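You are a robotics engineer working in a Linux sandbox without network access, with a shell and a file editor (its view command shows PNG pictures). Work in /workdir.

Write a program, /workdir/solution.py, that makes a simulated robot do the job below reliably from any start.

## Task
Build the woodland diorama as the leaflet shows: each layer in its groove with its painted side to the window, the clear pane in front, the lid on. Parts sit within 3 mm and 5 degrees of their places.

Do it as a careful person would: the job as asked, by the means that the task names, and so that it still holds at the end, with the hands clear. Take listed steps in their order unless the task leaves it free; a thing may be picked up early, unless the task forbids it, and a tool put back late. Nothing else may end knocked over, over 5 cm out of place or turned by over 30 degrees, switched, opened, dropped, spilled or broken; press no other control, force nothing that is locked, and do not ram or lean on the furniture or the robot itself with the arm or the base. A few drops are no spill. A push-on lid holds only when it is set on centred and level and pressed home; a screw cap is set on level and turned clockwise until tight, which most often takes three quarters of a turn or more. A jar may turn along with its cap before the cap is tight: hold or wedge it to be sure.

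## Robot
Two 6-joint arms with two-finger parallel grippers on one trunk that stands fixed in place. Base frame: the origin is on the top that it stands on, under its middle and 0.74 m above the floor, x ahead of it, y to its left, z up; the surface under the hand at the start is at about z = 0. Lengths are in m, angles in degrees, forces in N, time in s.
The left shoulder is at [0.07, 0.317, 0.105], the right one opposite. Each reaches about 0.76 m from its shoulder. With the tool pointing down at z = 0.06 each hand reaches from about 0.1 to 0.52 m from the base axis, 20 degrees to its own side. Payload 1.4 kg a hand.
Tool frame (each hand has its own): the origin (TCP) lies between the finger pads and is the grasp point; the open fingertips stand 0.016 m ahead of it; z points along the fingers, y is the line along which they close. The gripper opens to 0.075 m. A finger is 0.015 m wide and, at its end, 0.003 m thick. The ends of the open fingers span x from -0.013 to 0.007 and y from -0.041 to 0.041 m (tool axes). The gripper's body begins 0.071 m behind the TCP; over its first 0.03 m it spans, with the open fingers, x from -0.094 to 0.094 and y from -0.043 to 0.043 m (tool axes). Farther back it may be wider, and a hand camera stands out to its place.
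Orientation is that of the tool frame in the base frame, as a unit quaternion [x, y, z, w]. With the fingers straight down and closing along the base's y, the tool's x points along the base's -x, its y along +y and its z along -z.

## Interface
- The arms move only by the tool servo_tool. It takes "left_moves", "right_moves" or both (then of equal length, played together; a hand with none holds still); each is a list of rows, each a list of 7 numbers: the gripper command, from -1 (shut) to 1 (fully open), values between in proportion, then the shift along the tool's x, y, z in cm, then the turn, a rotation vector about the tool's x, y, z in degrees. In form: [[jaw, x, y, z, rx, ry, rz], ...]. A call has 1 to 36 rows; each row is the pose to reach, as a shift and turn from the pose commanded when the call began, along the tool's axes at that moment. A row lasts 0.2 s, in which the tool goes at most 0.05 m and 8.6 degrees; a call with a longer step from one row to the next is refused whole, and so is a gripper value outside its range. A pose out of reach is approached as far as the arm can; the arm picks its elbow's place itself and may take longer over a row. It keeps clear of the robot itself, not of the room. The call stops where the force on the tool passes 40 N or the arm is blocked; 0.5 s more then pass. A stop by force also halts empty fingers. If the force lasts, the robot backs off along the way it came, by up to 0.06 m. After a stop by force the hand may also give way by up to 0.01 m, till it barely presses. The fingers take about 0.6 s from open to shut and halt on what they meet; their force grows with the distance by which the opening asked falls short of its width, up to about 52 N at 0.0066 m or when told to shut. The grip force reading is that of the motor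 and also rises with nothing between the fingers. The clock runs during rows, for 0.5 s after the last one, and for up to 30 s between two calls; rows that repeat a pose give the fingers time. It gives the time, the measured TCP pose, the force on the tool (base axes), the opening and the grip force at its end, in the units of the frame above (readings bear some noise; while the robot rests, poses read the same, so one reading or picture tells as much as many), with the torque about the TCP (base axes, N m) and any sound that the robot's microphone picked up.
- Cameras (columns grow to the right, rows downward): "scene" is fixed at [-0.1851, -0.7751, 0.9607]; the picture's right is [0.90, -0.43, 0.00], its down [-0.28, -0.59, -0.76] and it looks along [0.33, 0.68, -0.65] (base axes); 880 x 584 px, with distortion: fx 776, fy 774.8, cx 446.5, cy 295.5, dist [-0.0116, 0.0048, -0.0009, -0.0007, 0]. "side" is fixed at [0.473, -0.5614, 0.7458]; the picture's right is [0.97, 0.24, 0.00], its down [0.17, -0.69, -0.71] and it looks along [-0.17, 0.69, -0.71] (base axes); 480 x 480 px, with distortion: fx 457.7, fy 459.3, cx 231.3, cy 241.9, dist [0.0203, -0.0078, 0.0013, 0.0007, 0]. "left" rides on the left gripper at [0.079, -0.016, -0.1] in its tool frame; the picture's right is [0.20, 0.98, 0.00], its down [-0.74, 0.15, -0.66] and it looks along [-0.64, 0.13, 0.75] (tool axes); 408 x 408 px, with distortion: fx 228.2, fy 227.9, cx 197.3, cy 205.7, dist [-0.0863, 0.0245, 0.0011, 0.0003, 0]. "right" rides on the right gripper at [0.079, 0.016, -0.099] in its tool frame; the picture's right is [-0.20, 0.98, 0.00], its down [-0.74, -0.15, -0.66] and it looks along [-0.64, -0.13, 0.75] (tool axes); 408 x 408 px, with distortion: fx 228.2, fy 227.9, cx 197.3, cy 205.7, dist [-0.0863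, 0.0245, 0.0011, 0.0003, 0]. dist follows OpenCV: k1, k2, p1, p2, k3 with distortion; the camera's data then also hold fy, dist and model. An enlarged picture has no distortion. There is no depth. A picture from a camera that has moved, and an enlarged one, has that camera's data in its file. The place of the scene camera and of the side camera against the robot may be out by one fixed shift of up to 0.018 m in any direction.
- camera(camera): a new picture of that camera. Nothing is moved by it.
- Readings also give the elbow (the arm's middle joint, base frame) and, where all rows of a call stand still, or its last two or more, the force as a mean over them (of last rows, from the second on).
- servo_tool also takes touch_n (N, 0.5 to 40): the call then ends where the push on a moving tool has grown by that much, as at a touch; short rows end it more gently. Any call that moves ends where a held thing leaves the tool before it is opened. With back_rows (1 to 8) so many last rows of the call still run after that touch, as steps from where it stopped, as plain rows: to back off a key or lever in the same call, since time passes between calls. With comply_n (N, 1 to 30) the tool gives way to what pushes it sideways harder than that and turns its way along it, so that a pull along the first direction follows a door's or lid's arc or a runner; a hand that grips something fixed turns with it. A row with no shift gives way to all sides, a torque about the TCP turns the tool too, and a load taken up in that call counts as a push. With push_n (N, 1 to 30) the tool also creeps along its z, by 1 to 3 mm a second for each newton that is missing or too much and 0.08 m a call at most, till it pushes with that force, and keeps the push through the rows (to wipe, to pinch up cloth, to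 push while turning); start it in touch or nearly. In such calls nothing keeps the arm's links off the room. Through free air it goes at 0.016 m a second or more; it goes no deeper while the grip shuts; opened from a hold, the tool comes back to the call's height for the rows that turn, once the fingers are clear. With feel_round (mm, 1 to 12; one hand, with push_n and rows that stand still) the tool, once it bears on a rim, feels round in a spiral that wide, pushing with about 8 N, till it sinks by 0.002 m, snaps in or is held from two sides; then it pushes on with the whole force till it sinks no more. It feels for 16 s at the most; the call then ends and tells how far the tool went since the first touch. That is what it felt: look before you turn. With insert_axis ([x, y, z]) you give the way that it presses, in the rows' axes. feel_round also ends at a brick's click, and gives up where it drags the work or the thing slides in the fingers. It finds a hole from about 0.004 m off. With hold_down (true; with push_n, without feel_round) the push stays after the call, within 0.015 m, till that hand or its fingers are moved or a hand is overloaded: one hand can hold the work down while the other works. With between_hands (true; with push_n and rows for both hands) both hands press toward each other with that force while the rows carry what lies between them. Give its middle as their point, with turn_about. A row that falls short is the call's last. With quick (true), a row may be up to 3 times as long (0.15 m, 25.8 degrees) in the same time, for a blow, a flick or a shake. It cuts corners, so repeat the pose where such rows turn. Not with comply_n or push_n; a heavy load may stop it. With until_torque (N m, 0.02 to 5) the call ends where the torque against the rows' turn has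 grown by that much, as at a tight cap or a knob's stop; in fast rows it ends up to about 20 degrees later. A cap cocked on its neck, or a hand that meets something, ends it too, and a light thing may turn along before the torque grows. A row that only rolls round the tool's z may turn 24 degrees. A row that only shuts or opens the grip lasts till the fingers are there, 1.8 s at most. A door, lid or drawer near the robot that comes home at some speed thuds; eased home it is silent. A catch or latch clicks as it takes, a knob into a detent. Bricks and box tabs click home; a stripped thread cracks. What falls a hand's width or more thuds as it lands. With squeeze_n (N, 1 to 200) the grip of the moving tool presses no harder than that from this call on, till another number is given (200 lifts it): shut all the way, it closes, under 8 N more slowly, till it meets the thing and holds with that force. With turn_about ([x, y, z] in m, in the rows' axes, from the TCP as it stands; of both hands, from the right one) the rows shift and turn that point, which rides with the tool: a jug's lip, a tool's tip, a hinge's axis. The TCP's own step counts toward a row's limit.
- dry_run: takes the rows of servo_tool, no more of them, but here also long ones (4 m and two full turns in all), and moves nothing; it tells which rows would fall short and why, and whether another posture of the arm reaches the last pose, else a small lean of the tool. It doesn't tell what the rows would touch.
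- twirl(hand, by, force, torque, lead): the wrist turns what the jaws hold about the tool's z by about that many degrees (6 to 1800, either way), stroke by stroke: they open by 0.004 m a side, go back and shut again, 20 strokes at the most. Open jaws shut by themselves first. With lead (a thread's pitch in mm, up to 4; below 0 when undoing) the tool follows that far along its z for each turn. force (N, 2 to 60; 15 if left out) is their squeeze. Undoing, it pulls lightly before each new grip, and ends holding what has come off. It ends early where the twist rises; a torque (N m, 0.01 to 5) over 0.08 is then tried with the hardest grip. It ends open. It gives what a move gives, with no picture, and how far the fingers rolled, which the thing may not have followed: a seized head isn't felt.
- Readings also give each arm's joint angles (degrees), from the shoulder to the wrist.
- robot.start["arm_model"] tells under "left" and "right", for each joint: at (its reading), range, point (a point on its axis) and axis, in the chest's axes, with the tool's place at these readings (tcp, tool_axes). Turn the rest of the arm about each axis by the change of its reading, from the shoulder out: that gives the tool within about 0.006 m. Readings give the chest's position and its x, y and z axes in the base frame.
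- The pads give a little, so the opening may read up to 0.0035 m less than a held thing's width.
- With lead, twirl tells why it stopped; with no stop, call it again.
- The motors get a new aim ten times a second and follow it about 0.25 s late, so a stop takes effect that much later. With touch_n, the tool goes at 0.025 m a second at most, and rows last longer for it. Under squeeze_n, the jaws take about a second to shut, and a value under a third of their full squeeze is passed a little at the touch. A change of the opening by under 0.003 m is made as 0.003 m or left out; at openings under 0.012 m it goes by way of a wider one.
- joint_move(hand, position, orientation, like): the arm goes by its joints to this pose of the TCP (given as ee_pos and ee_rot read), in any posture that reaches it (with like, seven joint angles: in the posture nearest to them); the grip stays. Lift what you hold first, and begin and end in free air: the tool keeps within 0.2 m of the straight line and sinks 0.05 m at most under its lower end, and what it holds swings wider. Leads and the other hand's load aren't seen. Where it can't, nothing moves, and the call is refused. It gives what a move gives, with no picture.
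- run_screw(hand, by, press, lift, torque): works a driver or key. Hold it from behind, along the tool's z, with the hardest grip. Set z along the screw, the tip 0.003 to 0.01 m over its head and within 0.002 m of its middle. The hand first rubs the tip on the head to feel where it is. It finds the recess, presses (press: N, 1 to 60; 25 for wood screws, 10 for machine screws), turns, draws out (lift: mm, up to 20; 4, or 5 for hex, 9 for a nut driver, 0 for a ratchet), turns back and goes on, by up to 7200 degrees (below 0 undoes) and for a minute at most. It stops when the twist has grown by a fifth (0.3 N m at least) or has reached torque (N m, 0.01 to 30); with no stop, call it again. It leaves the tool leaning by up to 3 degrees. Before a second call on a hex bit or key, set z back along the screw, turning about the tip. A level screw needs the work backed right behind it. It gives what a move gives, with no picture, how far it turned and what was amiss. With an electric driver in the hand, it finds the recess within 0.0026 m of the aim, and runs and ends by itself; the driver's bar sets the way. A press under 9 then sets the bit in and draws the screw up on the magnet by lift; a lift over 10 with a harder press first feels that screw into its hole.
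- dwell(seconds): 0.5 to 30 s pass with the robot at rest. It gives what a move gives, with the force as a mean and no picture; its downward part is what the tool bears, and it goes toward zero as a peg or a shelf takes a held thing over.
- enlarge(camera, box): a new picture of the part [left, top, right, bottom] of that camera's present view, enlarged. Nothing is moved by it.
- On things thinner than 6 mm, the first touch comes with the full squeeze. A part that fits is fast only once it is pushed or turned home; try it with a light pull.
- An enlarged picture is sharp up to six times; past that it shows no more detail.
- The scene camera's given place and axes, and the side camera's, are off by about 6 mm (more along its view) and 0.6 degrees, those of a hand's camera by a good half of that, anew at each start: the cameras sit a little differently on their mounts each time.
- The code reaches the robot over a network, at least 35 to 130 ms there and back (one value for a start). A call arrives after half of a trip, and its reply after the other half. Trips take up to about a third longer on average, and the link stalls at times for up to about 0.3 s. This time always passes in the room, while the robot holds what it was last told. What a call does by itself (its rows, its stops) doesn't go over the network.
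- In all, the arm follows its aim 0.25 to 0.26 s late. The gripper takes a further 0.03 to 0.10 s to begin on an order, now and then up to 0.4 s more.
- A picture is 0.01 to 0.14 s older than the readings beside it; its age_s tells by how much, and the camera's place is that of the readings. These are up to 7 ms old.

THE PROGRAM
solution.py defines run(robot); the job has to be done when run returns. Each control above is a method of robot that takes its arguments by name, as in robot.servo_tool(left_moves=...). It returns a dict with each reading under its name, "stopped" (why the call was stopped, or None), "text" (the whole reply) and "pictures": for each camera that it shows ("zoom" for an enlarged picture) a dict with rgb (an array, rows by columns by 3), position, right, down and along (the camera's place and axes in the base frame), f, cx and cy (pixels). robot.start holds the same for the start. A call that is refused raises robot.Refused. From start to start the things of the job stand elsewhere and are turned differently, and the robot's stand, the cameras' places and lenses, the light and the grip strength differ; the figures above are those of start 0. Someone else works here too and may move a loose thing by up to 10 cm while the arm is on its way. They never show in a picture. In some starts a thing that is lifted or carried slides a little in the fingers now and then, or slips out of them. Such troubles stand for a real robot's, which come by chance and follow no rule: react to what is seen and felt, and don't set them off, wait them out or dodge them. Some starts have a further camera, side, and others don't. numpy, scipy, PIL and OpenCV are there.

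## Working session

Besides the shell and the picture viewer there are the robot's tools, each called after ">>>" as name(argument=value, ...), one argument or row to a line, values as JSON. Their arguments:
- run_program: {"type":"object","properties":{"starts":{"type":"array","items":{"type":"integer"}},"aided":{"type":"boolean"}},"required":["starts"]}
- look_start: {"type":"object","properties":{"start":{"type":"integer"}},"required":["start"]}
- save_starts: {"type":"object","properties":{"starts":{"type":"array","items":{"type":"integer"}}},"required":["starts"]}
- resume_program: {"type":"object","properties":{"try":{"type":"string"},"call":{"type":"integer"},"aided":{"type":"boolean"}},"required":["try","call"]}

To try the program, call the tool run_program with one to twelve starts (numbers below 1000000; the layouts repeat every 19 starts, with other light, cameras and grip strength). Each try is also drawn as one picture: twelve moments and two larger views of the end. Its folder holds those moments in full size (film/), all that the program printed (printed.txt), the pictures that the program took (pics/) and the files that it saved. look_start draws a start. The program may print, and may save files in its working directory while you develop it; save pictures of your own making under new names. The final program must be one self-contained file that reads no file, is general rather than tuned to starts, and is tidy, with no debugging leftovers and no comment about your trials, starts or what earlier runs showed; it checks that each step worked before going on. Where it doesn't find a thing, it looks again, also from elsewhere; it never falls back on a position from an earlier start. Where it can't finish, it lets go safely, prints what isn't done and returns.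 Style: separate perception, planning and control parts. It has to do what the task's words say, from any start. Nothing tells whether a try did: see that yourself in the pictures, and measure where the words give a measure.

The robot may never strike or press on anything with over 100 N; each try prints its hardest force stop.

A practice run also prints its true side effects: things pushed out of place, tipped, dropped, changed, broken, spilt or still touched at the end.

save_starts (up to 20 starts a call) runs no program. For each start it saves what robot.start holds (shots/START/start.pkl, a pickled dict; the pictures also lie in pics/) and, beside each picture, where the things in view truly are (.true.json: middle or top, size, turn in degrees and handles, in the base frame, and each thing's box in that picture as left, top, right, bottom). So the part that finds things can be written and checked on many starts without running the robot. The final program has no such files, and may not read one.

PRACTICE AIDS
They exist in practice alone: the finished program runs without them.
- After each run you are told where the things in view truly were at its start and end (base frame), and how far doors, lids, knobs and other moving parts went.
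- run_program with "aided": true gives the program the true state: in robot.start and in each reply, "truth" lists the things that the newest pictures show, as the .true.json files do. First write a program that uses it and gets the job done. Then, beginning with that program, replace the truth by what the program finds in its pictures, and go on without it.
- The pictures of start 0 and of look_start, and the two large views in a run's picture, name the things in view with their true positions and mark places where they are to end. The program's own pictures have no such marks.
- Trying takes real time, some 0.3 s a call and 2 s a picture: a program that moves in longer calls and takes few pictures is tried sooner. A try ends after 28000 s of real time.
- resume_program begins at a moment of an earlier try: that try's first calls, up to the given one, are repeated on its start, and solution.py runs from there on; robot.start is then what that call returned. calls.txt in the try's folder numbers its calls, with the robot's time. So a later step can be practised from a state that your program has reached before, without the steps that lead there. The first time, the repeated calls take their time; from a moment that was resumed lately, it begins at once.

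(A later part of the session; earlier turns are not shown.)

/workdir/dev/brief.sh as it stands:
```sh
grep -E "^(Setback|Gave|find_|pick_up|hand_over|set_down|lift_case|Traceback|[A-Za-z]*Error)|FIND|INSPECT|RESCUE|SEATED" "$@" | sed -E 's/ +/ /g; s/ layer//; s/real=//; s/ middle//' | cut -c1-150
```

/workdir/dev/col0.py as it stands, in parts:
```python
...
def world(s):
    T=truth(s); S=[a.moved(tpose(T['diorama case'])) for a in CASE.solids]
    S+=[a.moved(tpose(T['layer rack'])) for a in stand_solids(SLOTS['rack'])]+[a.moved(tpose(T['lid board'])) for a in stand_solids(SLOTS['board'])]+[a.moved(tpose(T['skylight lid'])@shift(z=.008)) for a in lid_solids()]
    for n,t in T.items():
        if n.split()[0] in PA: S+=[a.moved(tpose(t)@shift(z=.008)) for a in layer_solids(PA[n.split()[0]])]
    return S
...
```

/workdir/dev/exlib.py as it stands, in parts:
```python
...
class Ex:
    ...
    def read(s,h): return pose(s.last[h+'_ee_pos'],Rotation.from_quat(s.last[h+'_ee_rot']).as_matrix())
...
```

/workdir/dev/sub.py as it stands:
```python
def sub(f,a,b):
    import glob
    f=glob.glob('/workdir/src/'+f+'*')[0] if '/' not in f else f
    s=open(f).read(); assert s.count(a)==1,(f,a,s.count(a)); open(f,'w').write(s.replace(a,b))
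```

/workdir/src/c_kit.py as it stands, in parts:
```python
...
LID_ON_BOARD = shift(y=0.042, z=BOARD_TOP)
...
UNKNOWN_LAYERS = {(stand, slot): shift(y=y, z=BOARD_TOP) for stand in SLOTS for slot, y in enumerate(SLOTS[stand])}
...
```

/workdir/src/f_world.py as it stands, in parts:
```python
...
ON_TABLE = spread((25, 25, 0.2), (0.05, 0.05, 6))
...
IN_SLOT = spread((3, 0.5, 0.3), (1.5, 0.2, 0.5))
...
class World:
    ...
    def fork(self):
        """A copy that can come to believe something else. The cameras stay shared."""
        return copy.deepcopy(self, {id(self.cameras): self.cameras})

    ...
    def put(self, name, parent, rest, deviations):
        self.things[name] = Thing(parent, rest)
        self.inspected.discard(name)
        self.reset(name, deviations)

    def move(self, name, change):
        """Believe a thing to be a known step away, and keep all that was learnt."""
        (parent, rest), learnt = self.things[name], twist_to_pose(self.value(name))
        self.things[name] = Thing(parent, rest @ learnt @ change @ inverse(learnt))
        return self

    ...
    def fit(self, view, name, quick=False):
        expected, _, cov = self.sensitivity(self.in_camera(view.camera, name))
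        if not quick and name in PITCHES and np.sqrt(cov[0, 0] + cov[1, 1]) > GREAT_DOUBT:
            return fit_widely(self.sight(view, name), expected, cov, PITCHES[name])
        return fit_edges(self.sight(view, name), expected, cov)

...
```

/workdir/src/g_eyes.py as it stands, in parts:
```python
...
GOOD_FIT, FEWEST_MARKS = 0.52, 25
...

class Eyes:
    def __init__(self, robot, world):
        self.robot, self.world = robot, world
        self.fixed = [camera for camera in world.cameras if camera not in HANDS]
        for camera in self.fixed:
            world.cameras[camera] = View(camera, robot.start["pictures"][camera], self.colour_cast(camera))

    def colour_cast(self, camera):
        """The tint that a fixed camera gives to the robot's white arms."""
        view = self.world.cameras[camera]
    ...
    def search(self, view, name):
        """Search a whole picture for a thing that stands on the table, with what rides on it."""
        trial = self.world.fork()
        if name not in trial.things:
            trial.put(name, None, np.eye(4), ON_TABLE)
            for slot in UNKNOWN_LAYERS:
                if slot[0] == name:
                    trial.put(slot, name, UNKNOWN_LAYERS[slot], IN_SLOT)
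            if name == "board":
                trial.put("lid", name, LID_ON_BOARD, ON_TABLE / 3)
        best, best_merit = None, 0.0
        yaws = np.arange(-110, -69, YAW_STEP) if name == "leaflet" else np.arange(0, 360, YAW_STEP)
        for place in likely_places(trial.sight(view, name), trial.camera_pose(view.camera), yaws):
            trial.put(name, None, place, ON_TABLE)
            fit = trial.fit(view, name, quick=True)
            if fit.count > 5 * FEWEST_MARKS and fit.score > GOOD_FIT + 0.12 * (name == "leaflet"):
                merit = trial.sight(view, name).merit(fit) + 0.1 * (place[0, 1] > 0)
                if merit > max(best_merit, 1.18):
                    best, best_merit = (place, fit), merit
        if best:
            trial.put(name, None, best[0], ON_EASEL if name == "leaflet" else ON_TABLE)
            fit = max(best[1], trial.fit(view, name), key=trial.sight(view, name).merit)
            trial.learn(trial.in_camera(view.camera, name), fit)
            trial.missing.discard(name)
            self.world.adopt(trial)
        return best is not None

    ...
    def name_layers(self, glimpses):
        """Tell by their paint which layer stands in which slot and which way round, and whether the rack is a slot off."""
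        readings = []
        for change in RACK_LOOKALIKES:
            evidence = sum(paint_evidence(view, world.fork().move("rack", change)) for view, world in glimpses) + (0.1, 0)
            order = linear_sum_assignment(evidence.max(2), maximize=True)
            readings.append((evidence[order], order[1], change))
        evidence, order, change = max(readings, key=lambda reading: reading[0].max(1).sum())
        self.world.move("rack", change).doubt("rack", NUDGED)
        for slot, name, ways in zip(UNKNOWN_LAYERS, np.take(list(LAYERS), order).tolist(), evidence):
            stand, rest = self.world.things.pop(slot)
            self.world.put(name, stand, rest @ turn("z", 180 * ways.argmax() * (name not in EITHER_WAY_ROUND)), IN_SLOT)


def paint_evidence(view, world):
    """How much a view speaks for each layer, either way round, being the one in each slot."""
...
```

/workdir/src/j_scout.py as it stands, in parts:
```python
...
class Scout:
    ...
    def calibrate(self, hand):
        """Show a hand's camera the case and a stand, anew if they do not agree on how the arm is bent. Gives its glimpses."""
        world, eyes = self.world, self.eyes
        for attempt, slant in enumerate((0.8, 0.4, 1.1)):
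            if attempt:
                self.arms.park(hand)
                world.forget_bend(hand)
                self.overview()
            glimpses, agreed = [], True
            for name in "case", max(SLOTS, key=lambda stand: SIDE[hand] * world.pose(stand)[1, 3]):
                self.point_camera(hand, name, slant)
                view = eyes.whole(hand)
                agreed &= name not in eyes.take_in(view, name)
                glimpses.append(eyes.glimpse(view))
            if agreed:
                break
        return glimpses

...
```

```bash
cd /workdir; cat > /tmp/e.py <<'E'
exec(open('/workdir/dev/sub.py').read())
sub('g_','''        """Search a whole picture for a thing that stands on the table, with what rides on it."""
        trial = self.world.fork()
        if name not in trial.things:
            trial.put(name, None, np.eye(4), ON_TABLE)
            for slot in UNKNOWN_LAYERS:
                if slot[0] == name:
                    trial.put(slot, name, UNKNOWN_LAYERS[slot], IN_SLOT)
            if name == "board":
                trial.put("lid", name, LID_ON_BOARD, ON_TABLE / 3)
''','''        """Search a whole picture for a thing that stands on the table. A known thing is not given up for a glimpse of less."""
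        trial, to_match = self.world.fork(), 0.0
        if name in trial.things:
            to_match = 0.8 * marks_met(trial.fit(view, name, quick=True))
        else:
            trial.introduce(name)
''')
sub('g_','''            if fit.count > 5 * FEWEST_MARKS and fit.score > GOOD_FIT + 0.12 * (name == "leaflet"):
''','''            if fit.count > 5 * FEWEST_MARKS and fit.score > GOOD_FIT + 0.12 * (name == "leaflet") and marks_met(fit) > to_match:
''')
sub('g_','''class Eyes:
''','''def marks_met(fit):
    return fit.score * fit.count


class Eyes:
''')
sub('f_','''    def move(self, name, change):''','''    def introduce(self, name):
        """Begin to reckon with a thing that stands on the table, and with what rides on it."""
        self.put(name, None, np.eye(4), ON_TABLE)
        for slot, rest in UNKNOWN_LAYERS.items():
            if slot[0] == name:
                self.put(slot, name, rest, IN_SLOT)
        if name == "board":
            self.put("lid", name, LID_ON_BOARD, ON_TABLE / 3)

    def move(self, name, change):''')
sub('g_','''            evidence = sum(paint_evidence(view, world.fork().move("rack", change)) for view, world in glimpses) + (0.1, 0)
            order = linear_sum_assignment(evidence.max(2), maximize=True)
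            readings.append((evidence[order], order[1], change))
        evidence, order, change = max(readings, key=lambda reading: reading[0].max(1).sum())
''','''            trials = [(view, world.fork().move("rack", change)) for view, world in glimpses]
            evidence = sum(paint_evidence(view, world) for view, world in trials) + (0.1, 0)
            order = linear_sum_assignment(evidence.max(2), maximize=True)
            fits = [world.fit(view, "rack", quick=True) for view, world in trials]
            merit = (evidence[order] * (1, 0.5)).max(1).sum() + 5 * sum(marks_met(fit) / (fit.count + 100) for fit in fits)
            readings.append((merit, evidence[order], order[1], change))
        _, evidence, order, change = max(readings, key=lambda reading: reading[0])
''')
sub('j_','enumerate((0.8, 0.4, 1.1))','enumerate((0.8, 1.1, 0.6))')
E
python /tmp/e.py; sh dev/brief.sh runs/041_start248/debug.txt | head -30; cat src/k_hands.py
```

```text
 INSPECT case [ 1.3 -1. 0. 0. 0. -0.5]
hand_over ['blue'] t=99.8 237 call=33
 SEATED blue [0. 0. 0. 0. 0. 0.]
Setback: the purple is out of reach.
hand_over ['purple'] t=208.2 351 call=90
 SEATED purple [0. 0. 0. 0. 0. 0.]
 SEATED teal [0. 0. 0. 0. 0. 0.]
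hand_over ['green'] t=334.6 497 call=162
 SEATED green [0. 0. 0. 0. 0. 0.]
 SEATED yellow [0. 0. 0. 0. 0. 0.]
hand_over ['red'] t=459.7 636 call=233
 SEATED red [0. 0. 0. 0. 0. 0.]
 SEATED black [0. 0. 0. 0. 0. 0.]
Setback: the clear pane caught on the rim.
Setback: the clear pane caught on the rim.
 SEATED clear pane [0. 0. 0. 0. 0. 0.]
Setback: stopped in row 11 (right hand): the held thing left the tool; the commanded pose is now the measured one.
find_fallen ['lid'] t=672.2 881 call=374
 FIND#0 lid OnGround 4 score 0.26 [ 328. -184.3 39.7] y [1.0, -0.09, 0.01] z [-0.03, -0.45, -0.89]
 FIND#1 lid OnGround 8 score 0.32 [ 327.6 -180.8 36.7] y [-1.0, 0.1, 0.01] z [-0.05, -0.43, -0.9]
Setback: no grip takes the lid to its place.
find_fallen ['lid'] t=713.5 938 call=392
 FIND#2 lid OnGround 4 score 0.40 [ 328.2 -181.3 37.5] y [-1.0, 0.1, 0.01] z [-0.05, -0.43, -0.9]
 FIND#3 lid OnGround 8 score 0.44 [ 327.7 -179.2 35.8] y [-1.0, 0.09, 0.0] z [-0.04, -0.42, -0.9]
Setback: no grip takes the lid to its place.
find_fallen ['lid'] t=769.4 996 call=410
 FIND#4 lid OnGround 4 score 0.38 [ 326.8 -181.1 36.5] y [-1.0, 0.1, 0.01] z [-0.05, -0.43, -0.9]
 FIND#5 lid OnGround 8 score 0.41 [ 327.1 -180. 35.4] y [1.0, -0.09, -0.0] z [-0.04, -0.42, -0.91]
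Setback: no grip takes the lid to its place.
find_fallen ['lid'] t=826.1 1059 call=428


# ======================================================================
# Control: handling the parts
# ======================================================================

LIGHT_SQUEEZE = 15


class Hands:
    def __init__(self, world, scout, arms):
        self.world, self.scout, self.arms = world, scout, arms
        self.tried = {name: [] for name in SEATS}

    def close_on(self, hand, name):
        """Shut the fingers on a part, and make sure that it is between them."""
        world = self.world
        before = world.relative(name, hand)
        self.arms.open_to(hand, 0.0)
        if self.arms.empty(hand) or not -0.0015 < handling_of(name).width - self.arms.width(hand) < 0.0037:
            raise Trouble(f"the fingers missed the {name}")
        if name == "lid":
            knob = apply(before, (0, 0, KNOB_MIDDLE))
            world.put(name, hand, shift(y=-knob[1]) @ before, spread(2, 3))
        else:
            normal = before[:3, 1]
            flat = twist_to_pose(np.r_[0, 0, 0, np.cross(normal, (0, np.sign(normal[1]), 0))]) @ before
            world.put(name, hand, shift(y=-flat[1, 3]) @ flat, PINCHED)

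    def back_off(self, hand, name):
        """Let go and withdraw. A finger that reaches through a layer's window has little room."""
        arms, wide = self.arms, handling_of(name).wide
        arms.open_to(hand, arms.width(hand) + 0.016 if FACE_PINCH < arms.width(hand) < 0.033 else wide)
        arms.glide(hand, [self.world.pose(hand) @ shift(z=-BACK_OFF)], CAREFUL)

    def lift(self, hand, name, way, stands):
        """Raise a part from the first of some poses of the tool. If one of some stands comes along, put it back."""
        arms = self.arms
        arms.glide(hand, way[1:], GENTLE)
        if arms.empty(hand):
            raise Trouble(f"the {name} did not come along")
        if any(self.scout.in_place(stand) is False for stand in stands):
            arms.glide(hand, way[-2::-1], GENTLE)
            self.back_off(hand, name)
            raise Trouble(f"the {name} does not come free")

    def pick(self, name):
        """Take a part that stands upright. If that fails, the part is left there and the hand withdraws."""
        world, scout, arms, handling = self.world, self.scout, self.arms, handling_of(name)
        hand, tool = choose_grip(world, name, self.tried[name])
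        self.tried[name].append((hand, tool))
        stand, free = world.things[name], len(handling.lifting) - 1
        group = [stand.parent, name] if stand.parent else [name]
        track = lifting_track(world, hand, name, tool)
        scout.post_watcher(hand, name, tool, solve_joints(hand, track[[0, -1]]))
        arms.open_to(hand, handling.wide)
        arms.travel(hand, solve_joints(hand, track[free]))
        world.doubt(group[0], NUDGED)
        scout.confirm(group, hand)
        track = lifting_track(world, hand, name, tool)
        try:
            arms.glide(hand, track[free::-1], CAREFUL)
            scout.confirm(group, hand)
            track = lifting_track(world, hand, name, tool)
            arms.settle(hand, track[0])
            self.close_on(hand, name)
            self.lift(hand, name, track[:4], group[:-1])
        except Trouble:
            arms.open_to(hand, handling.wide)
            if world.holder(name):
                world.put(name, *stand, IN_SLOT)
            arms.glide(hand, track[3:free + 1], CAREFUL)
            raise
        arms.glide(hand, track[4:], CAREFUL)

    def reach_for(self, rescue):
        """Take the fingers to just before a fallen thing, under the cameras. Gives the tool's way."""
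        world, scout, arms, name, hand = self.world, self.scout, self.arms, rescue.name, rescue.hand
        postures = solve_joints(hand, world.pose(name) @ rescue.way[[0, -1]])
        arms.travel(OTHER[hand], viewpoint(world, OTHER[hand], world.outline(name), lambda ways: ways[:, 2], postures))
        arms.open_to(hand, rescue.opening)
        arms.travel(hand, postures[0])
        world.doubt(name, NUDGED)
        scout.confirm([name], hand, 2)
        arms.glide(hand, world.pose(name) @ rescue.way[:2], CAREFUL)
        scout.confirm([name], hand, 2)
        way = world.pose(name) @ rescue.way
        arms.settle(hand, way[1])
        return way

    def shove(self, rescue):
        """Slide a layer sideways with the shut fingertips, and stand back to look."""
        self.arms.glide(rescue.hand, self.reach_for(rescue)[[2, 3, 1, 0]], GENTLE)
        self.scout.point_camera(rescue.hand, rescue.name)
        self.scout.inspect_slide(rescue.name)

    def pick_up(self, rescue, squeeze):
        """Take a fallen thing in whatever way the fingers can get at it."""
        world, arms, name, hand, way = self.world, self.arms, rescue.name, rescue.hand, self.reach_for(rescue)
        try:
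            arms.glide(hand, shift(z=-rescue.press) @ way[2:], GENTLE)
            if not rescue.press:
                arms.settle(hand, way[-1])
            arms.open_to(hand, 0.0, squeeze)
            if arms.empty(hand) or arms.width(hand) > rescue.widest:
                raise Trouble(f"the fingers did not close on the {name} alone")
        except Trouble:
            arms.open_to(hand, rescue.opening)
            arms.glide(hand, way[2::-1], CAREFUL)
            raise
        world.put(name, hand, inverse(rescue.held), 3 * ROUGHLY)
        self.lift(hand, name, [way[-1], pose(rescue.lift) @ way[-1]], stands_touching(world, name))
        if arms.width(hand) < FACE_PINCH:
            arms.open_to(hand, 0.0)

    def hand_over(self, name):
        """Pass a layer to the other hand, in the air between the arms."""
        world, scout, arms, giver = self.world, self.scout, self.arms, self.world.holder(name)
        taker = OTHER[giver]
        place, tool = plan_handover(world, giver, name)
        arms.open_to(taker, LAYER_HANDLING.wide)
        arms.park(taker)
        arms.travel(giver, solve_joints(giver, place @ world.relative(giver, name)))
        arms.travel(taker, solve_joints(taker, place @ tool @ shift(z=-BACK_OFF)))
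        scout.watch(name, giver, wanted=3)
        try:
            arms.glide(taker, world.pose(name) @ tool @ shift(z=[-BACK_OFF, 0]), CAREFUL)
            scout.watch(name, giver)
            arms.settle(taker, world.pose(name) @ tool)
            self.close_on(taker, name)
        finally:
            self.back_off(OTHER[world.holder(name)], name)
        arms.park(giver)

    def way_in(self, hand, name):
        track = seating_track(self.world, hand, name, self.world.relative(hand, name))
        if track is None:
            raise NoWay(f"this grip does not take the {name} to its place")
        return track

    def seat(self, name):
        """Lower a held part into its place under the cameras, and let go."""
        world, scout, arms, handling = self.world, self.scout, self.arms, handling_of(name)
        hand = world.holder(name)
        scout.post_watcher(hand, name, world.relative(hand, name))
        arms.travel(hand, solve_joints(hand, self.way_in(hand, name)[-1]))
        scout.post_watcher(hand, name, world.relative(hand, name))
        world.doubt("case", NUDGED)
        scout.watch(name, OTHER[hand], ["case"])
        scout.inspect_way_up(name)
        track = self.way_in(hand, name)
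        arms.glide(hand, track[:-4:-1], GENTLE)
        try:
            scout.watch(name, OTHER[hand], ["case"])
            track = self.way_in(hand, name)
            arms.settle(hand, track[-3], apply(world.relative(name, hand), MODELS[name].feet))
            arms.glide(hand, track[-4:-6:-1], GENTLE)
            scout.watch(name, OTHER[hand], ["case"])
            if (np.abs(world.off_seat(name)) > (0.004, 0.003, handling.seating[-4][0] - 0.003)).any():
                raise Trouble(f"the {name} caught on the rim")
            track = self.way_in(hand, name)
        except Trouble:
            arms.glide(hand, track[-3:], CAREFUL)
            raise
        arms.glide(hand, track[-6::-1], GENTLE)
        arms.open_to(hand, handling.narrow)
        world.put(name, "case", SEATS[name], LET_GO)
        arms.glide(hand, track[1:3], CAREFUL)

    def set_down(self, name):
        """Stand the case, or lay a part, on a free bit of the table."""
        world, arms, hand = self.world, self.arms, self.world.holder(name)
        above, tool = standing_way(world) if name == "case" else laying_way(world, name)
        arms.park(OTHER[hand])
        arms.travel(hand, solve_joints(hand, above), CAREFUL)
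        arms.glide(hand, [shift(z=-HOVER) @ tool], GENTLE)
        world.put(name, None, world.pose(name), ROUGHLY)
        self.back_off(hand, name)
```

```bash
cd /workdir; cat src/h_rescue.py src/h_upright.py
```

```text
# ======================================================================
# Planning: picking up a layer that has fallen
# ======================================================================

# ways: the tool's poses on the part, from afar to the grip. held: its pose there once the part hangs in the fingers.
# widest: fingers that shut no farther have caught something else as well, unless they are pitched.
# press: how far the fingertips are pushed on into the ground if they get down to it.
Holds = namedtuple("Holds", "ways held opening widest press costs")
# lift: the shift that frees the part.
Rescue = namedtuple("Rescue", "cost name hand way held opening widest press lift")
GRAZING, FACE_PINCH = 0.003, 0.0055


def rim_frames(count):
    """Random frames on a layer's outline: x along it, z outward, y out of either face."""
    quarter, half = RANDOM.integers(4, size=count), np.array([LAYER_HALF, LAYER_HEIGHT / 2])
    along = RANDOM.uniform(-1, 1, count) * (half[quarter % 2] - 0.008)
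    return (shift(z=LAYER_HEIGHT / 2) @ turn("y", 90 * quarter) @ shift(along, 0, half[1 - quarter % 2])
            @ turn("z", RANDOM.choice((0, 180), count)))


def rim_holds(opening=0.024, count=90000):
    """Pinches on the faces. Where the gap under the rim is small, the tool is pitched and one finger scoops."""
    tilt, pitch = RANDOM.normal(0, 22, count).clip(-60, 60), RANDOM.uniform(-25, 50, count).clip(0)
    overlap, under = 0.004 * 6 ** RANDOM.random(count), RANDOM.uniform(-0.006, 0.009, count).clip(0.003 * (pitch < 25))
    rims, inward = rim_frames(count) @ turn("y", 180), turn("y", tilt)
    depth = shift(z=overlap - FINGERTIP) @ turn("z", RANDOM.choice((0, 180), count))
    tools = shift(y=-LAYER_FACE - under) @ turn("x", pitch) @ inward @ shift(y=opening / 2) @ depth
    before = pose(-(overlap + 0.005)[:, None] * inward[:, :3, 2]) @ tools
    ways = np.concatenate([before[:, None] @ shift(z=[-BACK_OFF, -0.008, -0.002]), tools[:, None]], 1, dtype=np.float32)
    astride = apply(tools, FINGERTIP * UP)[:, 1] + opening / 2 * np.abs(tools[:, 1, 1]) > LAYER_FACE + 0.002
    held = rims @ inward @ depth
    x, _, z = np.abs(apply(held, FINGERTIP * UP) - LAYER_HEIGHT / 2 * UP).T
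    astride &= (x < LAYER_HALF - 0.003) & (z < LAYER_HEIGHT / 2 - 0.003)
    lever = np.linalg.norm(rims[:, :3, 3] - LAYER_HEIGHT / 2 * UP, axis=1)
    costs = (tilt / 40) ** 2 * (1 + pitch / 20) + np.sqrt(pitch) / 2 + 0.03 / overlap - 200 * under + 20 * lever
    return Holds((np.float32(rims[:, None]) @ ways)[astride], held[astride], opening, FACE_PINCH, 0.0, costs[astride])


@lru_cache(maxsize=None)
def room_map(name):
    """How far each mm of a layer's plane, from 0.1 m before its origin on, is from its material."""
    steps, eye = np.arange(-100, 150) / 1000, np.array([0, -100.0, 0])
    free = np.isinf(FALLEN_MODELS[name].first_hit(eye, corners(steps, [0], steps) - eye)[0]).reshape(len(steps), -1)
    return cv2.distanceTransform(np.uint8(free), cv2.DIST_L2, 5) / 1000


def room_at(name, points):
    cells = np.int32(1000 * points + 100.5).clip(0, len(room_map(name)) - 1)
    return room_map(name)[cells[..., 0], cells[..., 2]]


def bar_holds(name, opening, count=12000):
    """Pinches across a bar of the frame, with one finger in the window."""
    rims, steps = rim_frames(count), np.arange(1, 50) / 1000
    width = steps[(room_at(name, apply(rims, -steps[:, None] * UP)) > 0).argmax(1)]
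    fitting = np.abs(opening - width - 0.019) < 0.007
    rims, width, count = rims[fitting], width[fitting], fitting.sum()
    tilt, pitch = RANDOM.normal(0, (22, 7), (count, 2)).clip(-45, 45).T
    through, fingers = RANDOM.uniform(-0.006, 0.008, count).clip(0), finger_balls(opening)
    tools = turn("x", 90) @ turn("z", RANDOM.choice((0, 180), count)) @ turn("x", pitch) @ turn("y", tilt)
    tips = move_balls(tools @ shift(z=-FINGERTIP), fingers[fingers[:, 2] > PINCH])
    rise = (tips[..., 3] - tips[..., 1]).max(1) - LAYER_FACE - through
    tools = rims @ shift(0, rise, -width / 2) @ tools @ shift(z=-FINGERTIP)
    balls = move_balls(tools, fingers)
    room = np.hypot(room_at(name, balls[..., :3]), (np.abs(balls[..., 1]) - LAYER_FACE).clip(0)) - balls[..., 3]
    free = room.min(1) > 0.0015
    costs = 4 + (tilt / 30) ** 2 + (pitch / 6) ** 2 - 300 * through + 600 * (0.004 - room.min(1)).clip(0)
    return Holds(tools[free, None] @ shift(z=[-BACK_OFF, -0.018, -0.008, 0]), tools[free],
                 opening, opening, GRAZING, costs[free])


def shoves(placed, count=90000):
    """Strokes of the shut fingertips that slide a standing or leaning layer sideways, past the one that it touches."""
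    aside, pitch, tilt, roll = RANDOM.uniform((-0.004, -35, -75, 0), (0.004, 35, 75, 360), (count, 4)).T
    rims = rim_frames(count) @ turn("y", 180)
    tools = turn("y", tilt) @ turn("x", pitch) @ turn("z", roll) @ shift(aside, 0, -FINGERTIP)
    ways = rims[:, None] @ shift(z=[-0.014, -0.014, -0.008, 0.021]) @ tools[:, None] @ shift(z=[-BACK_OFF, 0, 0, 0])
    level = (np.abs((placed @ rims)[:, 2, 2]) < 0.25) & (abs(placed[2, 1]) < 0.8)
    costs = (aside / 0.002) ** 2 + (pitch / 25) ** 2 + (tilt / 50) ** 2 + 50 * (placed @ rims)[:, 2, 3]
    return Holds(ways[level], ways[level, 2], 0.0, 0.0, 0.0, costs[level])


def reachable_holds(space, placed, holds, room, count=12):
    """The cheapest holds that an arm can get to and close on with some room, each with its cost.

    The fingertips may graze what is below.
    """
    joints = solve_joints(space.hand, placed @ holds.ways[:, -1])
    order = np.nonzero(joint_margin(joints) > 0)[0]
    costs = holds.costs[order] + (12 - space.margin(joints[order])).clip(0) / 4
    swept = np.concatenate([finger_balls(share * holds.opening) for share in (1, 0.66, 0.33, 0)])
    tips, needed, found = space.gripper[space.gripper[:, 2] > PINCH][::2], room + 0.0005 - holds.press / 2, []
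    for batch in np.array_split(np.argsort(costs), len(order) // 150 + 1) if len(order) else ():
        ways = shift(z=[0, 0, room, room]) @ placed @ holds.ways[order[batch]]
        joints = solve_joints(space.hand, ways)
        clearance = np.where(space.margin(joints).min(1) > 3, space.block_gaps(move_balls(ways[:, -1], tips)), -1)
        for step in -1, 0, 2, 1:
            hopeful = clearance > needed
            if hopeful.any():
                clearance[hopeful] = np.minimum(clearance[hopeful], space.clearance(joints[hopeful, step]))
        found += [(order[index], costs[index]) for index, way in zip(batch[clearance > needed], ways[clearance > needed])
                  if space.block_gaps(move_balls(way[-1], swept)) > needed]
        if len(found) >= count:
            break
    return found[:count]


def best_lift(space, name, tool, held):
    """The shift that frees a part best from a pose of the tool, and its cost."""
    normal = (tool @ inverse(held))[:3, 1]
    slants = np.r_[np.outer((0, -0.15, 0.15, -0.5, 0.5), normal), np.c_[circle(0.5)[::2], np.zeros(6)]]
    lifts = np.concatenate([length * unit(UP + slants) for length in (0.03, 0.06, 0.09, 0.13)])
    tools = pose(lifts[:, None] * np.array([[0.2], [0.6], [1]])) @ tool
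    joints = solve_joints(space.hand, tools)
    easy = space.margin(joints).min(1) > 2
    if not easy.any():
        return UP, BARRED
    gaps = space.block_gaps(move_balls(tools[easy] @ inverse(held), part_balls(name)))
    costs = ((gaps < 0) @ (0.5, 1, 10) + 150 * (0.02 - gaps[:, -1]).clip(0) + 12 * (1 - unit(lifts[easy])[:, 2])
             + BARRED * (space.clearance(joints[easy]).min(1) < 0.002))
    return lifts[easy][costs.argmin()], costs.min()


def slotted_stand(world, name):
    """The stand in one of whose slots a fallen layer has landed upright, or None."""
    for stand, slots in SLOTS.items():
        placed = world.relative(name, stand)
        x, y, z = placed[:3, 3]
        if placed[2, 2] > 0.995 and abs(x) < 0.06 and np.abs(slots - y).min() < 0.004 and abs(z - BOARD_TOP) < 0.004:
            return stand
    return None


def stands_touching(world, name):
    """Those of the case, the rack and the board in which a fallen layer may be wedged."""
    def touches(stand):
        points, bounds = apply(world.relative(name, stand), part_balls(name)[:, :3]), MODELS[stand].bounds
        return ((points > bounds.min(0)) & (points < bounds.max(0))).all(1).any()

    return [stand for stand in ("case", *SLOTS) if name in LAYERS and touches(stand)]


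def layers_touching(world, name):
    """The layers in the slots on which a fallen layer may be leaning."""
    def touches(layer):
        x, y, z = np.abs(apply(world.relative(name, layer), FALLEN_MODELS[name].bounds)).T
        return ((x < 0.08) & (y < 0.006) & (z > HOLDER_TOP)).any()

    return [layer for layer in LAYERS if world.things[layer].parent in SLOTS and touches(layer)]


def grounded(world, name):
    """A loose part's pose, raised or lowered a little so that it just touches what it rests on."""
    rises = np.linspace(-0.004, 0.004, 17)
    poses = shift(z=rises) @ world.pose(name)
    gaps = Space(world, "left", 0.0, [name]).block_gaps(move_balls(poses, part_balls(name)))
    return poses[(np.abs(gaps) + 0.3 * np.abs(rises)).argmin()]


def rescues(world, name, kinds, room):
    """Ways for either hand to get at a layer with some kinds of holds."""
    placed = world.pose(name) if world.things[name].parent else grounded(world, name)
    for holds, hand in product(kinds, HANDS):
        space = Space(world, hand, holds.opening, (name, OTHER[hand]))
        for index, cost in reachable_holds(space, placed, holds, room):
            way, held, tool = holds.ways[index], holds.held[index], placed @ holds.ways[index, -1]
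            lift, lift_cost = best_lift(space, name, tool, held)
            press = holds.press * (space.block_gaps(move_balls(shift(z=-0.0015) @ tool, space.gripper)) < 0)
            widest = holds.widest + gap(way[-1], held)[1] / 2500
            yield Rescue(cost + lift_cost, name, hand, way, held, holds.opening, widest, press, lift)


def plan_rescue(world, name):
    """The best way to pick up a layer, wherever it lies or leans; or else to shove it, or the layer that it leans on."""
    pinches = [(name, [rim_holds(), bar_holds(name, 0.028), bar_holds(name, 0.042)])]
    strokes = [(layer, [shoves(world.pose(layer))]) for layer in [name, *layers_touching(world, name)]]
    for room, choices in product((0.003, 0.001), (pinches, strokes)):
        options = [option for choice in choices for option in rescues(world, *choice, room) if option.cost < BARRED]
        if options:
            return min(options, key=lambda option: option.cost)
    raise NoWay(f"the fingers cannot get at the {name}")


# ======================================================================
# Planning: standing the case up if it has been knocked over
# ======================================================================

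CASE_OPENING, CASE_LIFT = 0.044, CASE_DROOP + 0.05


def between_stands(world):
    """The place for the case: within reach of both hands, with its window to the robot."""
    return on_table(0.3, np.mean([world.middle(stand)[1] for stand in SLOTS]), -90)


def faces_robot(placed):
    return upright(placed) and placed[0, 1] > 0.7


def case_places(world, count=1500):
    """Free places where the case could stand, the best first, and their costs."""
    moves = RANDOM.normal(0, (0.05, 0.04, 50), (count, 3))
    costs = np.square(moves / (0.05, 0.04, 20)).clip(0, 6).sum(1) + HANDOVER_COST * (np.abs(moves[:, 2]) > 30)
    places, footprint = between_stands(world) @ on_table(*moves.T, HOVER), part_balls("case") * (1.2, 1.2, 1, 1)
    space = Space(world, "left", 0.0, ["case"])
    order = [index for index in np.argsort(costs) if space.block_gaps(move_balls(places[index], footprint)) > 0.004]
    return places[order], costs[order]


def case_holds(count=30000):
    """Pinches on the rim of a wall, if possible not on the window. Pitched fingers straighten the case as it rises."""
    quarter, flip = RANDOM.integers(4, size=count), RANDOM.choice((0, 180), count)
    offset, depth, tilt, pitch = RANDOM.uniform((-0.05, 0.012, -70, -30), (0.05, 0.025, 70, 30), (count, 4)).T
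    walls = np.where(quarter % 2, RIB_FACE + WALL_OUTSIDE, END_INSIDE + END_OUTSIDE) / 2
    pinches = turn("z", 90 * quarter) @ shift(offset, walls, CASE_RIM - depth)
    tools = turn("z", flip) @ turn("y", 180 + tilt) @ shift(z=-PINCH)
    costs = 60 * np.abs(offset) + 0.05 / depth + (tilt / 40) ** 2 + (pitch / 15) ** 2 + np.array([2, 0, 20, 0])[quarter]
    ways = (pinches @ turn("x", pitch) @ tools)[:, None] @ shift(z=[-0.07, -BACK_OFF, -0.01, 0])
    return Holds(ways, pinches @ tools, CASE_OPENING, CASE_OPENING, 0.0, costs)


def plan_case_lift(world):
    """The best way for either hand to lift the case so that it can be stood up."""
    (places, place_costs), holds, options = case_places(world), case_holds(), []
    ways, lift = world.pose("case") @ holds.ways[:, [0, -1]], CASE_LIFT * UP
    for hand in HANDS:
        space, later = (Space(world, hand, holds.opening, [OTHER[hand], *names]) for names in ([], ["case"]))
        joints = solve_joints(hand, np.concatenate([ways, pose(lift) @ ways[:, 1:]], 1))
        margins = space.margin(joints).min(1)
        costs = holds.costs + (12 - margins).clip(0) / 4
        for index in np.nonzero(margins > 3)[0]:
            if all(costs[index] < option.cost for option in options) and space.clearance(joints[index, :2]).min() > 0.003:
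                with suppress(NoWay):
                    cost = costs[index] + place_costs[setting_way(later, places @ holds.held[index], CASE_LIFT)[0]]
                    options.append(Rescue(cost, "case", hand, holds.ways[index], holds.held[index],
                                          holds.opening, holds.widest, 0.0, lift))
    if not options:
        raise NoWay("no grip stands the case up")
    return min(options, key=lambda option: option.cost)


def standing_way(world):
    """The tool's way down with the held case: to the best place that it can reach, or else straight down."""
    hand, below = world.holder("case"), shift(z=HOVER - world.outline("case")[:, 2].min()) @ world.pose("case")
    space = Space(world, hand, CASE_OPENING, [OTHER[hand], "case"])
    return setting_way(space, np.r_[case_places(world)[0], [below]] @ world.relative(hand, "case"), CASE_LIFT)[1]
```

```bash
cd /workdir; grep -n "^def \|^class " src/h_plan.py | cut -c1-110; grep -n "def lid_model" -A16 src/c_kit.py; sed -n 185,196p src/c_kit.py
```

```text
16:def raised(swivel):
21:def ball_gaps(some, others):
29:def part_balls(name):
38:def room_blocks(world):
55:class Space:
125:def grow_trees(start, goal, free):
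147:def shortened(path, free):
168:def layer_grips():
181:def lid_grips():
200:def handling_of(name):
204:def rising_tracks(hand, name, base, profile):
222:def track_costs(space, track, tools, least_margin):
232:def best_tracks(space, name, options, tools, least_margin):
244:def lifting_tracks(world, hand, name, tools, least_margin=2.5):
257:def seating_tracks(world, hand, name, tools, least_margin=2.5, stretch=1.0):
266:def lifting_track(world, hand, name, tool):
274:def seating_track(world, hand, name, tool):
284:def meeting_places():
295:def grip_shadows():
307:def passing_costs(giver):
315:def finishing_costs(seating, handovers):
325:def grip_costs(world, name, tried, least_margin):
337:def choose_grip(world, name, tried=()):
347:def random_places(count):
353:def plan_handover(world, giver, name):
377:def first_reachable(space, tools, least_clearance):
386:def setting_way(space, tools, height):
393:def laying_way(world, name, count=30000):
403:def showing_posture(world, hand, name):
419:def skeleton(hand, joints):
426:def looking_postures(world, hand, target, count=60000):
438:def viewpoint(world, hand, points, liking, partner_postures=(), distance=0.3):
163:def lid_model():
164-    top = LID_SKIRT, LID_HEIGHT
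165-    solids = [Solid(corners(both(0.061), both(0.0103), top), DARK_WOOD),
166-              Solid(corners(both(0.061), both(0.077), (0.0265, 0.0275)), BACKGROUND),
167-              Solid(prism(circle(KNOB_RADIUS), 2, (LID_HEIGHT, 0.055)), SCENERY)]
168-    for side in both(1):
169-        solids += [Solid(corners((side * 0.06, side * 0.079), both(0.091), top), DARK_WOOD),
170-                   Solid(corners(both(0.079), (side * 0.076, side * 0.091), top), DARK_WOOD),
171-                   Solid(corners((side * 0.075, side * 0.079), both(0.091), (0, LID_SKIRT)), DARK_WOOD),
172-                   Solid(corners(both(0.079), (side * 0.087, side * 0.091), (0, LID_SKIRT)), DARK_WOOD)]
173-    blocks = [block(both(0.079), both(0.091), (0, LID_HEIGHT)), block(both(0.012), both(0.012), (LID_HEIGHT, 0.055))]
174-    return Model(solids, blocks, 0.005)
175-
176-
177-def leaflet_model():
178-    """A sloping sheet on an easel; the wall stands right behind it."""
179-    sheet = shift(y=-0.0965) @ turn("x", -27)
MODELS = {"case": case_model(), "lid": lid_model(), "leaflet": leaflet_model(),
          **{name: stand_model(slots) for name, slots in SLOTS.items()},
          **{name: layer_model(paint) for name, paint in LAYERS.items()}}

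# The faint edges of the pane's glass are only looked for when it has fallen.
FALLEN_MODELS = {**MODELS, "clear pane": Model(
    MODELS["clear pane"].solids + [Solid(corners(both(LAYER_HALF), both(LAYER_FACE), (0, BAND_BOTTOM)), GLASS)],
    MODELS["clear pane"].blocks, 0.004)}

# Stand-ins for the layers in the slots, until their paints are known.
UNKNOWN_LAYERS = {(stand, slot): shift(y=y, z=BOARD_TOP) for stand in SLOTS for slot, y in enumerate(SLOTS[stand])}
MODELS.update(dict.fromkeys(UNKNOWN_LAYERS, layer_model(ANY_PAINT)))
```

```bash
cd /workdir; sed -n '29,36p;55,122p;181,202p;257,282p;325,418p' src/h_plan.py
```

```text
def part_balls(name):
    """Balls that fill a thing's blocks."""
    balls = []
    for middle, half in MODELS[name].blocks:
        grid = corners(*(np.linspace(-reach, reach, int(np.ceil(reach / 0.009)) + 1) for reach in half - half.min()))
        balls.append(move_balls(middle, np.c_[grid, np.full(len(grid), half.min())]))
    return np.concatenate(balls)

class Space:
    """The room that one arm has, with its fingers at some opening."""

    def __init__(self, world, hand, opening, without=(), partner_postures=None):
        """Things, or the other hand, named in without do not count. The other arm may be given other postures."""
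        self.world, self.hand, self.gripper = world, hand, gripper_balls(hand, opening)
        held = world.riders(hand)
        self.load = np.concatenate([np.zeros((0, 4))] + [
            move_balls(world.relative(name, hand), part_balls(name)) for name in held if name not in without])
        self.load[:, 3] += CASE_DROOP * ("case" in held)
        blocks = room_blocks(world) + [(world.pose(name) @ middle, half) for name in world.things
                                       if name not in without and name not in held
                                       for middle, half in MODELS[name].blocks]
        into = inverse(np.array([middle for middle, _ in blocks]))
        self.turns = into[:, :3, :3].transpose(1, 0, 2).reshape(-1, 3).astype(np.float32)
        self.shifts = into[:, :3, 3].T.reshape(-1, 1).astype(np.float32)
        self.halves = np.array([half for _, half in blocks]).T.reshape(-1, 1).astype(np.float32)
        other = OTHER[hand]
        postures = world.joints(other) if partner_postures is None else partner_postures
        partner = [np.concatenate(arm_balls(other, joints, gripper_balls(other, world.opening[other])), -2).reshape(-1, 4)
                   for joints in (postures, world.motors_for(other, postures))]
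        if other in without:
            partner = [balls[:len(FOOT_BALLS)] + (0, 0, 0, SHOULDER_ROOM) for balls in partner]
        self.balls, self.balls_as_read = (np.r_[POLE_BALLS, balls] for balls in partner)

    def block_gaps(self, balls):
        centres = balls[..., :3].reshape(-1, 3).T.astype(np.float32)
        beyond = (np.abs(self.turns @ centres + self.shifts) - self.halves).clip(0)
        squares = np.square(beyond).reshape(3, -1, centres.shape[1]).sum(0).min(0)
        return (np.sqrt(squares).reshape(balls.shape[:-1]) - balls[..., 3]).min(-1)

    def clearance(self, joints):
        """The robot keeps clear of itself by its readings, so there must be room by those as well as truly."""
        carried = np.concatenate([self.gripper, self.load])
        upper, fore, tool = arm_balls(self.hand, joints, carried)
        read = arm_balls(self.hand, joints - self.world.bend(self.hand, joints), self.gripper[::2])
        moving, as_read = (np.concatenate(arm, -2)[..., len(FOOT_BALLS) + 1:, :] for arm in ((upper, fore, tool), read))
        outer = tool[..., np.linalg.norm(carried[:, :3] - WRIST_IN_TOOL, axis=1) > 0.125, :]
        own = np.minimum(ball_gaps(tool, upper) - OWN_ROOM, ball_gaps(outer, fore) + 0.02)
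        return np.min([self.block_gaps(moving), ball_gaps(moving, self.balls), own,
                       ball_gaps(as_read, self.balls_as_read) + 0.005], 0)

    def margin(self, joints):
        return joint_margin(joints - self.world.bend(self.hand, joints))

    def path(self, start, goal):
        """Postures to go through by straight moves of the joints. Near a tight end, less room will do."""
        ends = np.array([start, goal])
        end_clearance, end_margin = self.clearance(ends), self.margin(ends).min()

        def free(a, b):
            joints = np.linspace(a, b, int(np.abs((b - a) * [1, 1, 1, 0.6, 0.5, 0.3]).sum() / 2) + 2)
            for part in joints[1::4], np.delete(joints, np.s_[1::4], 0):
                from_ends = np.linalg.norm(part[:, None] - ends, axis=2)
                needed = (end_clearance - 0.002 + room * from_ends / 50).min(1).clip(None, room)
                if self.margin(part).min() < min(2, end_margin - 0.5) or (self.clearance(part) < needed).any():
                    return False
            return True

        for room in PATH_CLEARANCE, PATH_CLEARANCE / 2:
            for share, back in product((0, 0.3, 0.6, 1), (0, 8, 16)):
                a, b = (end + share * (raised(end[0]) - end) - back * np.eye(6)[1] for end in ends)
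                if free(start, a) and free(b, goal) and free(a, b):
                    return shortened([start, a, b, goal], free)
            path = grow_trees(start, goal, free)
            if path:
                return shortened(path, free)
        raise NoWay(f"the {self.hand} arm has no free path")
def lid_grips():
    """Pinches on the knob that keep the gripper off the rest of the lid."""
    yaws, tilts = np.array(list(product(range(0, 360, 15), range(-60, 61, 5)))).T
    tools = shift(z=KNOB_MIDDLE) @ turn("z", yaws) @ turn("y", 180 + tilts) @ shift(z=-PINCH)
    balls = move_balls(tools, gripper_balls("left", 2 * KNOB_RADIUS))
    clear = (balls[..., 2] - balls[..., 3]).min(1) > LID_HEIGHT + 0.004
    return Grips(tools[clear], (tilts[clear] / 30) ** 2)


LAYER_HANDLING = Handling(
    layer_grips(), 2 * LAYER_FACE, wide=0.036, narrow=0.013, releases=(0.002, 0.007, 0.013, 0.02),
    lifting=[(0, 0), (0.016, 0), (0.027, 1), (0.033, 5), (0.041, 13), (0.052, 18)],
    seating=[(0.04, 1), (0.06, 2.5), (0.071, 5.5), (0.08, 9), (0.088, 12), (0.102, 18), (0.115, 24)])
LID_HANDLING = Handling(
    lid_grips(), 2 * KNOB_RADIUS, wide=0.06, narrow=0.05, releases=(-0.002,),
    lifting=[(0, 0), (0.01, 0), (0.018, 0), (0.025, 2), (0.035, 5), (0.05, 10)],
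    seating=[(0.008, 0), (0.016, 0), (0.024, 0), (0.031, 1), (0.04, 3), (0.05, 6)])


def handling_of(name):
    return LID_HANDLING if name == "lid" else LAYER_HANDLING

def seating_tracks(world, hand, name, tools, least_margin=2.5, stretch=1.0):
    """Tracks from where a part is let go, at or a little above its seat, to the air above the case."""
    handling, seat = handling_of(name), world.pose("case") @ SEATS[name]
    space = Space(world, hand, handling.narrow, (name, OTHER[hand]))
    options = [(track, 1.5 * cost + 150 * release) for release in handling.releases
               for track, cost in rising_tracks(hand, name, seat, [(stretch * release, 0)] + handling.seating)]
    return best_tracks(space, name, options, tools, least_margin)


def lifting_track(world, hand, name, tool):
    """The tool's poses for lifting a part with a chosen grip."""
    track = lifting_tracks(world, hand, name, tool[None], -1)[1][0]
    if track is None:
        raise NoWay(f"the {name} is out of reach")
    return track @ tool


def seating_track(world, hand, name, tool):
    """The tool's poses for seating a part with a chosen grip, from the last to the first, or None.

    A grip that has not turned out quite as planned may have to let go a little higher.
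    """
    tracks = (seating_tracks(world, hand, name, tool[None], 0.5, stretch)[1][0] for stretch in (1.0, 1.35))
    return next((track @ tool for track in tracks if track is not None), None)


def grip_costs(world, name, tried, least_margin):
    """For each hand and grip, the cost of taking a part to its place. Hands and grips that were tried before cost more."""
    grips = handling_of(name).grips
    lifting = {hand: lifting_tracks(world, hand, name, grips.tools, least_margin)[0] + grips.costs for hand in HANDS}
    for hand, tool in tried:
        lifting[hand] += 1.5 + 3 * (gap(tool, grips.tools)[1] < 8)
    seating = {hand: seating_tracks(world, hand, name, grips.tools, max(least_margin, 1))[0] for hand in HANDS}
    if name in LAYERS and min((lifting[hand] + seating[hand]).min() for hand in HANDS) > HANDOVER_COST:
        seating = finishing_costs(seating, 3)
    return np.array([lifting[hand] + seating[hand] for hand in HANDS])


def choose_grip(world, name, tried=()):
    """The hand that should pick a part up, and the tool's pose on the part."""
    for least_margin in 2.5, -0.5:
        costs = grip_costs(world, name, tried, least_margin)
        if costs.min() < BARRED:
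            hand, index = np.unravel_index(costs.argmin(), costs.shape)
            return HANDS[hand], handling_of(name).grips.tools[index]
    raise NoWay(f"no grip takes the {name} to its place")


def random_places(count):
    """Poses for a layer between the arms, any way up."""
    middles = RANDOM.uniform((0.2, -0.15, 0.2), (0.45, 0.15, 0.42), (count, 3))
    return pose(middles, Rotation.random(count, RANDOM).as_matrix()) @ shift(z=-LAYER_HEIGHT / 2)


def plan_handover(world, giver, name):
    """Where the giver should hold a layer out, and the other hand's grip on it."""
    taker, grips, wide = OTHER[giver], LAYER_HANDLING.grips, LAYER_HANDLING.wide
    holding, in_and_out = world.relative(giver, name), shift(z=[0, -BACK_OFF])
    giver_space = Space(world, giver, wide, [taker])
    room = ball_gaps(move_balls(grips.tools, gripper_balls(taker, wide)), move_balls(holding, giver_space.gripper))
    seating = {hand: seating_tracks(world, hand, name, grips.tools)[0] for hand in HANDS}
    costs = finishing_costs(seating, 2)[taker] + grips.costs + 300 * (0.025 - room).clip(0) + BARRED * (room < 0.01)
    places = np.r_[meeting_places()[0], random_places(20000)]
    giving = solve_joints(giver, places @ holding)
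    places, giving = places[joint_margin(giving) > 8], giving[joint_margin(giving) > 8]
    for index in np.argsort(costs)[:(costs < BARRED).sum()]:
        ease = np.minimum(joint_margin(solve_joints(taker, places @ grips.tools[index])), joint_margin(giving))
        merits = np.where(ease > 8, ease.clip(None, 20) + 10 * places[:, 2, 2], -BARRED)
        for place in np.argsort(-merits)[:min(12, (ease > 8).sum())]:
            taking = solve_joints(taker, places[place] @ grips.tools[index] @ in_and_out)
            leaving = solve_joints(giver, places[place] @ holding @ in_and_out)
            if (min(joint_margin(taking).min(), joint_margin(leaving).min()) > 6
                    and giver_space.clearance(leaving).min() > 0.03
                    and Space(world, taker, wide, [name], giving[place]).clearance(taking).min() > 0.01):
                return places[place], grips.tools[index]
    raise NoWay(f"the {name} cannot be passed to the other hand")


def first_reachable(space, tools, least_clearance):
    """The index of the first of some rows of tool poses that an arm can go through."""
    joints = solve_joints(space.hand, tools)
    for index in np.nonzero(space.margin(joints).min(1) > 6)[0]:
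        if space.clearance(joints[index]).min() > least_clearance:
            return index
    raise NoWay(f"the {space.hand} hand has no room for what it holds")


def setting_way(space, tools, height):
    """The first of some poses of the tool to which it can come down, and from which it can withdraw: its index and the way."""
    ways = np.stack([shift(z=height) @ tools, tools, tools @ shift(z=-BACK_OFF)], 1)
    index = first_reachable(space, ways, 0.004)
    return index, ways[index, :2]


def laying_way(world, name, count=30000):
    """The tool's way down with a held part, to just above a free bit of the table; the part lies as low as it can."""
    x, y, yaw, spin, tip = RANDOM.uniform((0.1, -0.5, 0, 0, -40), (0.45, 0.5, 360, 360, 90), (count, 5)).T
    flat = turn("x", RANDOM.choice(both(90), count) * (name in LAYERS))
    places = on_table(x, y, yaw) @ turn("x", tip.clip(0)) @ turn("z", spin) @ flat @ inverse(MODELS[name].blocks[0][0])
    heights, hand = apply(places, FALLEN_MODELS[name].bounds)[..., 2], world.holder(name)
    tools = (shift(z=HOVER - heights.min(1)) @ places)[np.argsort(np.ptp(heights, axis=1))] @ world.relative(hand, name)
    return setting_way(Space(world, hand, handling_of(name).wide, [OTHER[hand]]), tools, BACK_OFF)[1]


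def showing_posture(world, hand, name):
    """A posture in which a hand holds a part out, with a face toward the other arm."""
    places = random_places(5000)
    toward = unit(ARM_FOOT[OTHER[hand]] + (0.15, 0, 0.4) - places[:, :3, 3])
    merits = np.abs((places[:, :3, 1] * toward).sum(1)) + SIDE[hand] * places[:, 1, 3] + places[:, 2, 2] * (name == "lid") * 3
    tools = places[np.argsort(-merits), None] @ world.relative(hand, name)
    return solve_joints(hand, tools[first_reachable(Space(world, hand, world.opening[hand]), tools, 0.04), 0])


# ======================================================================
# Planning: where a hand's camera should look from
# ======================================================================

FULL_VIEW = 7.0
```

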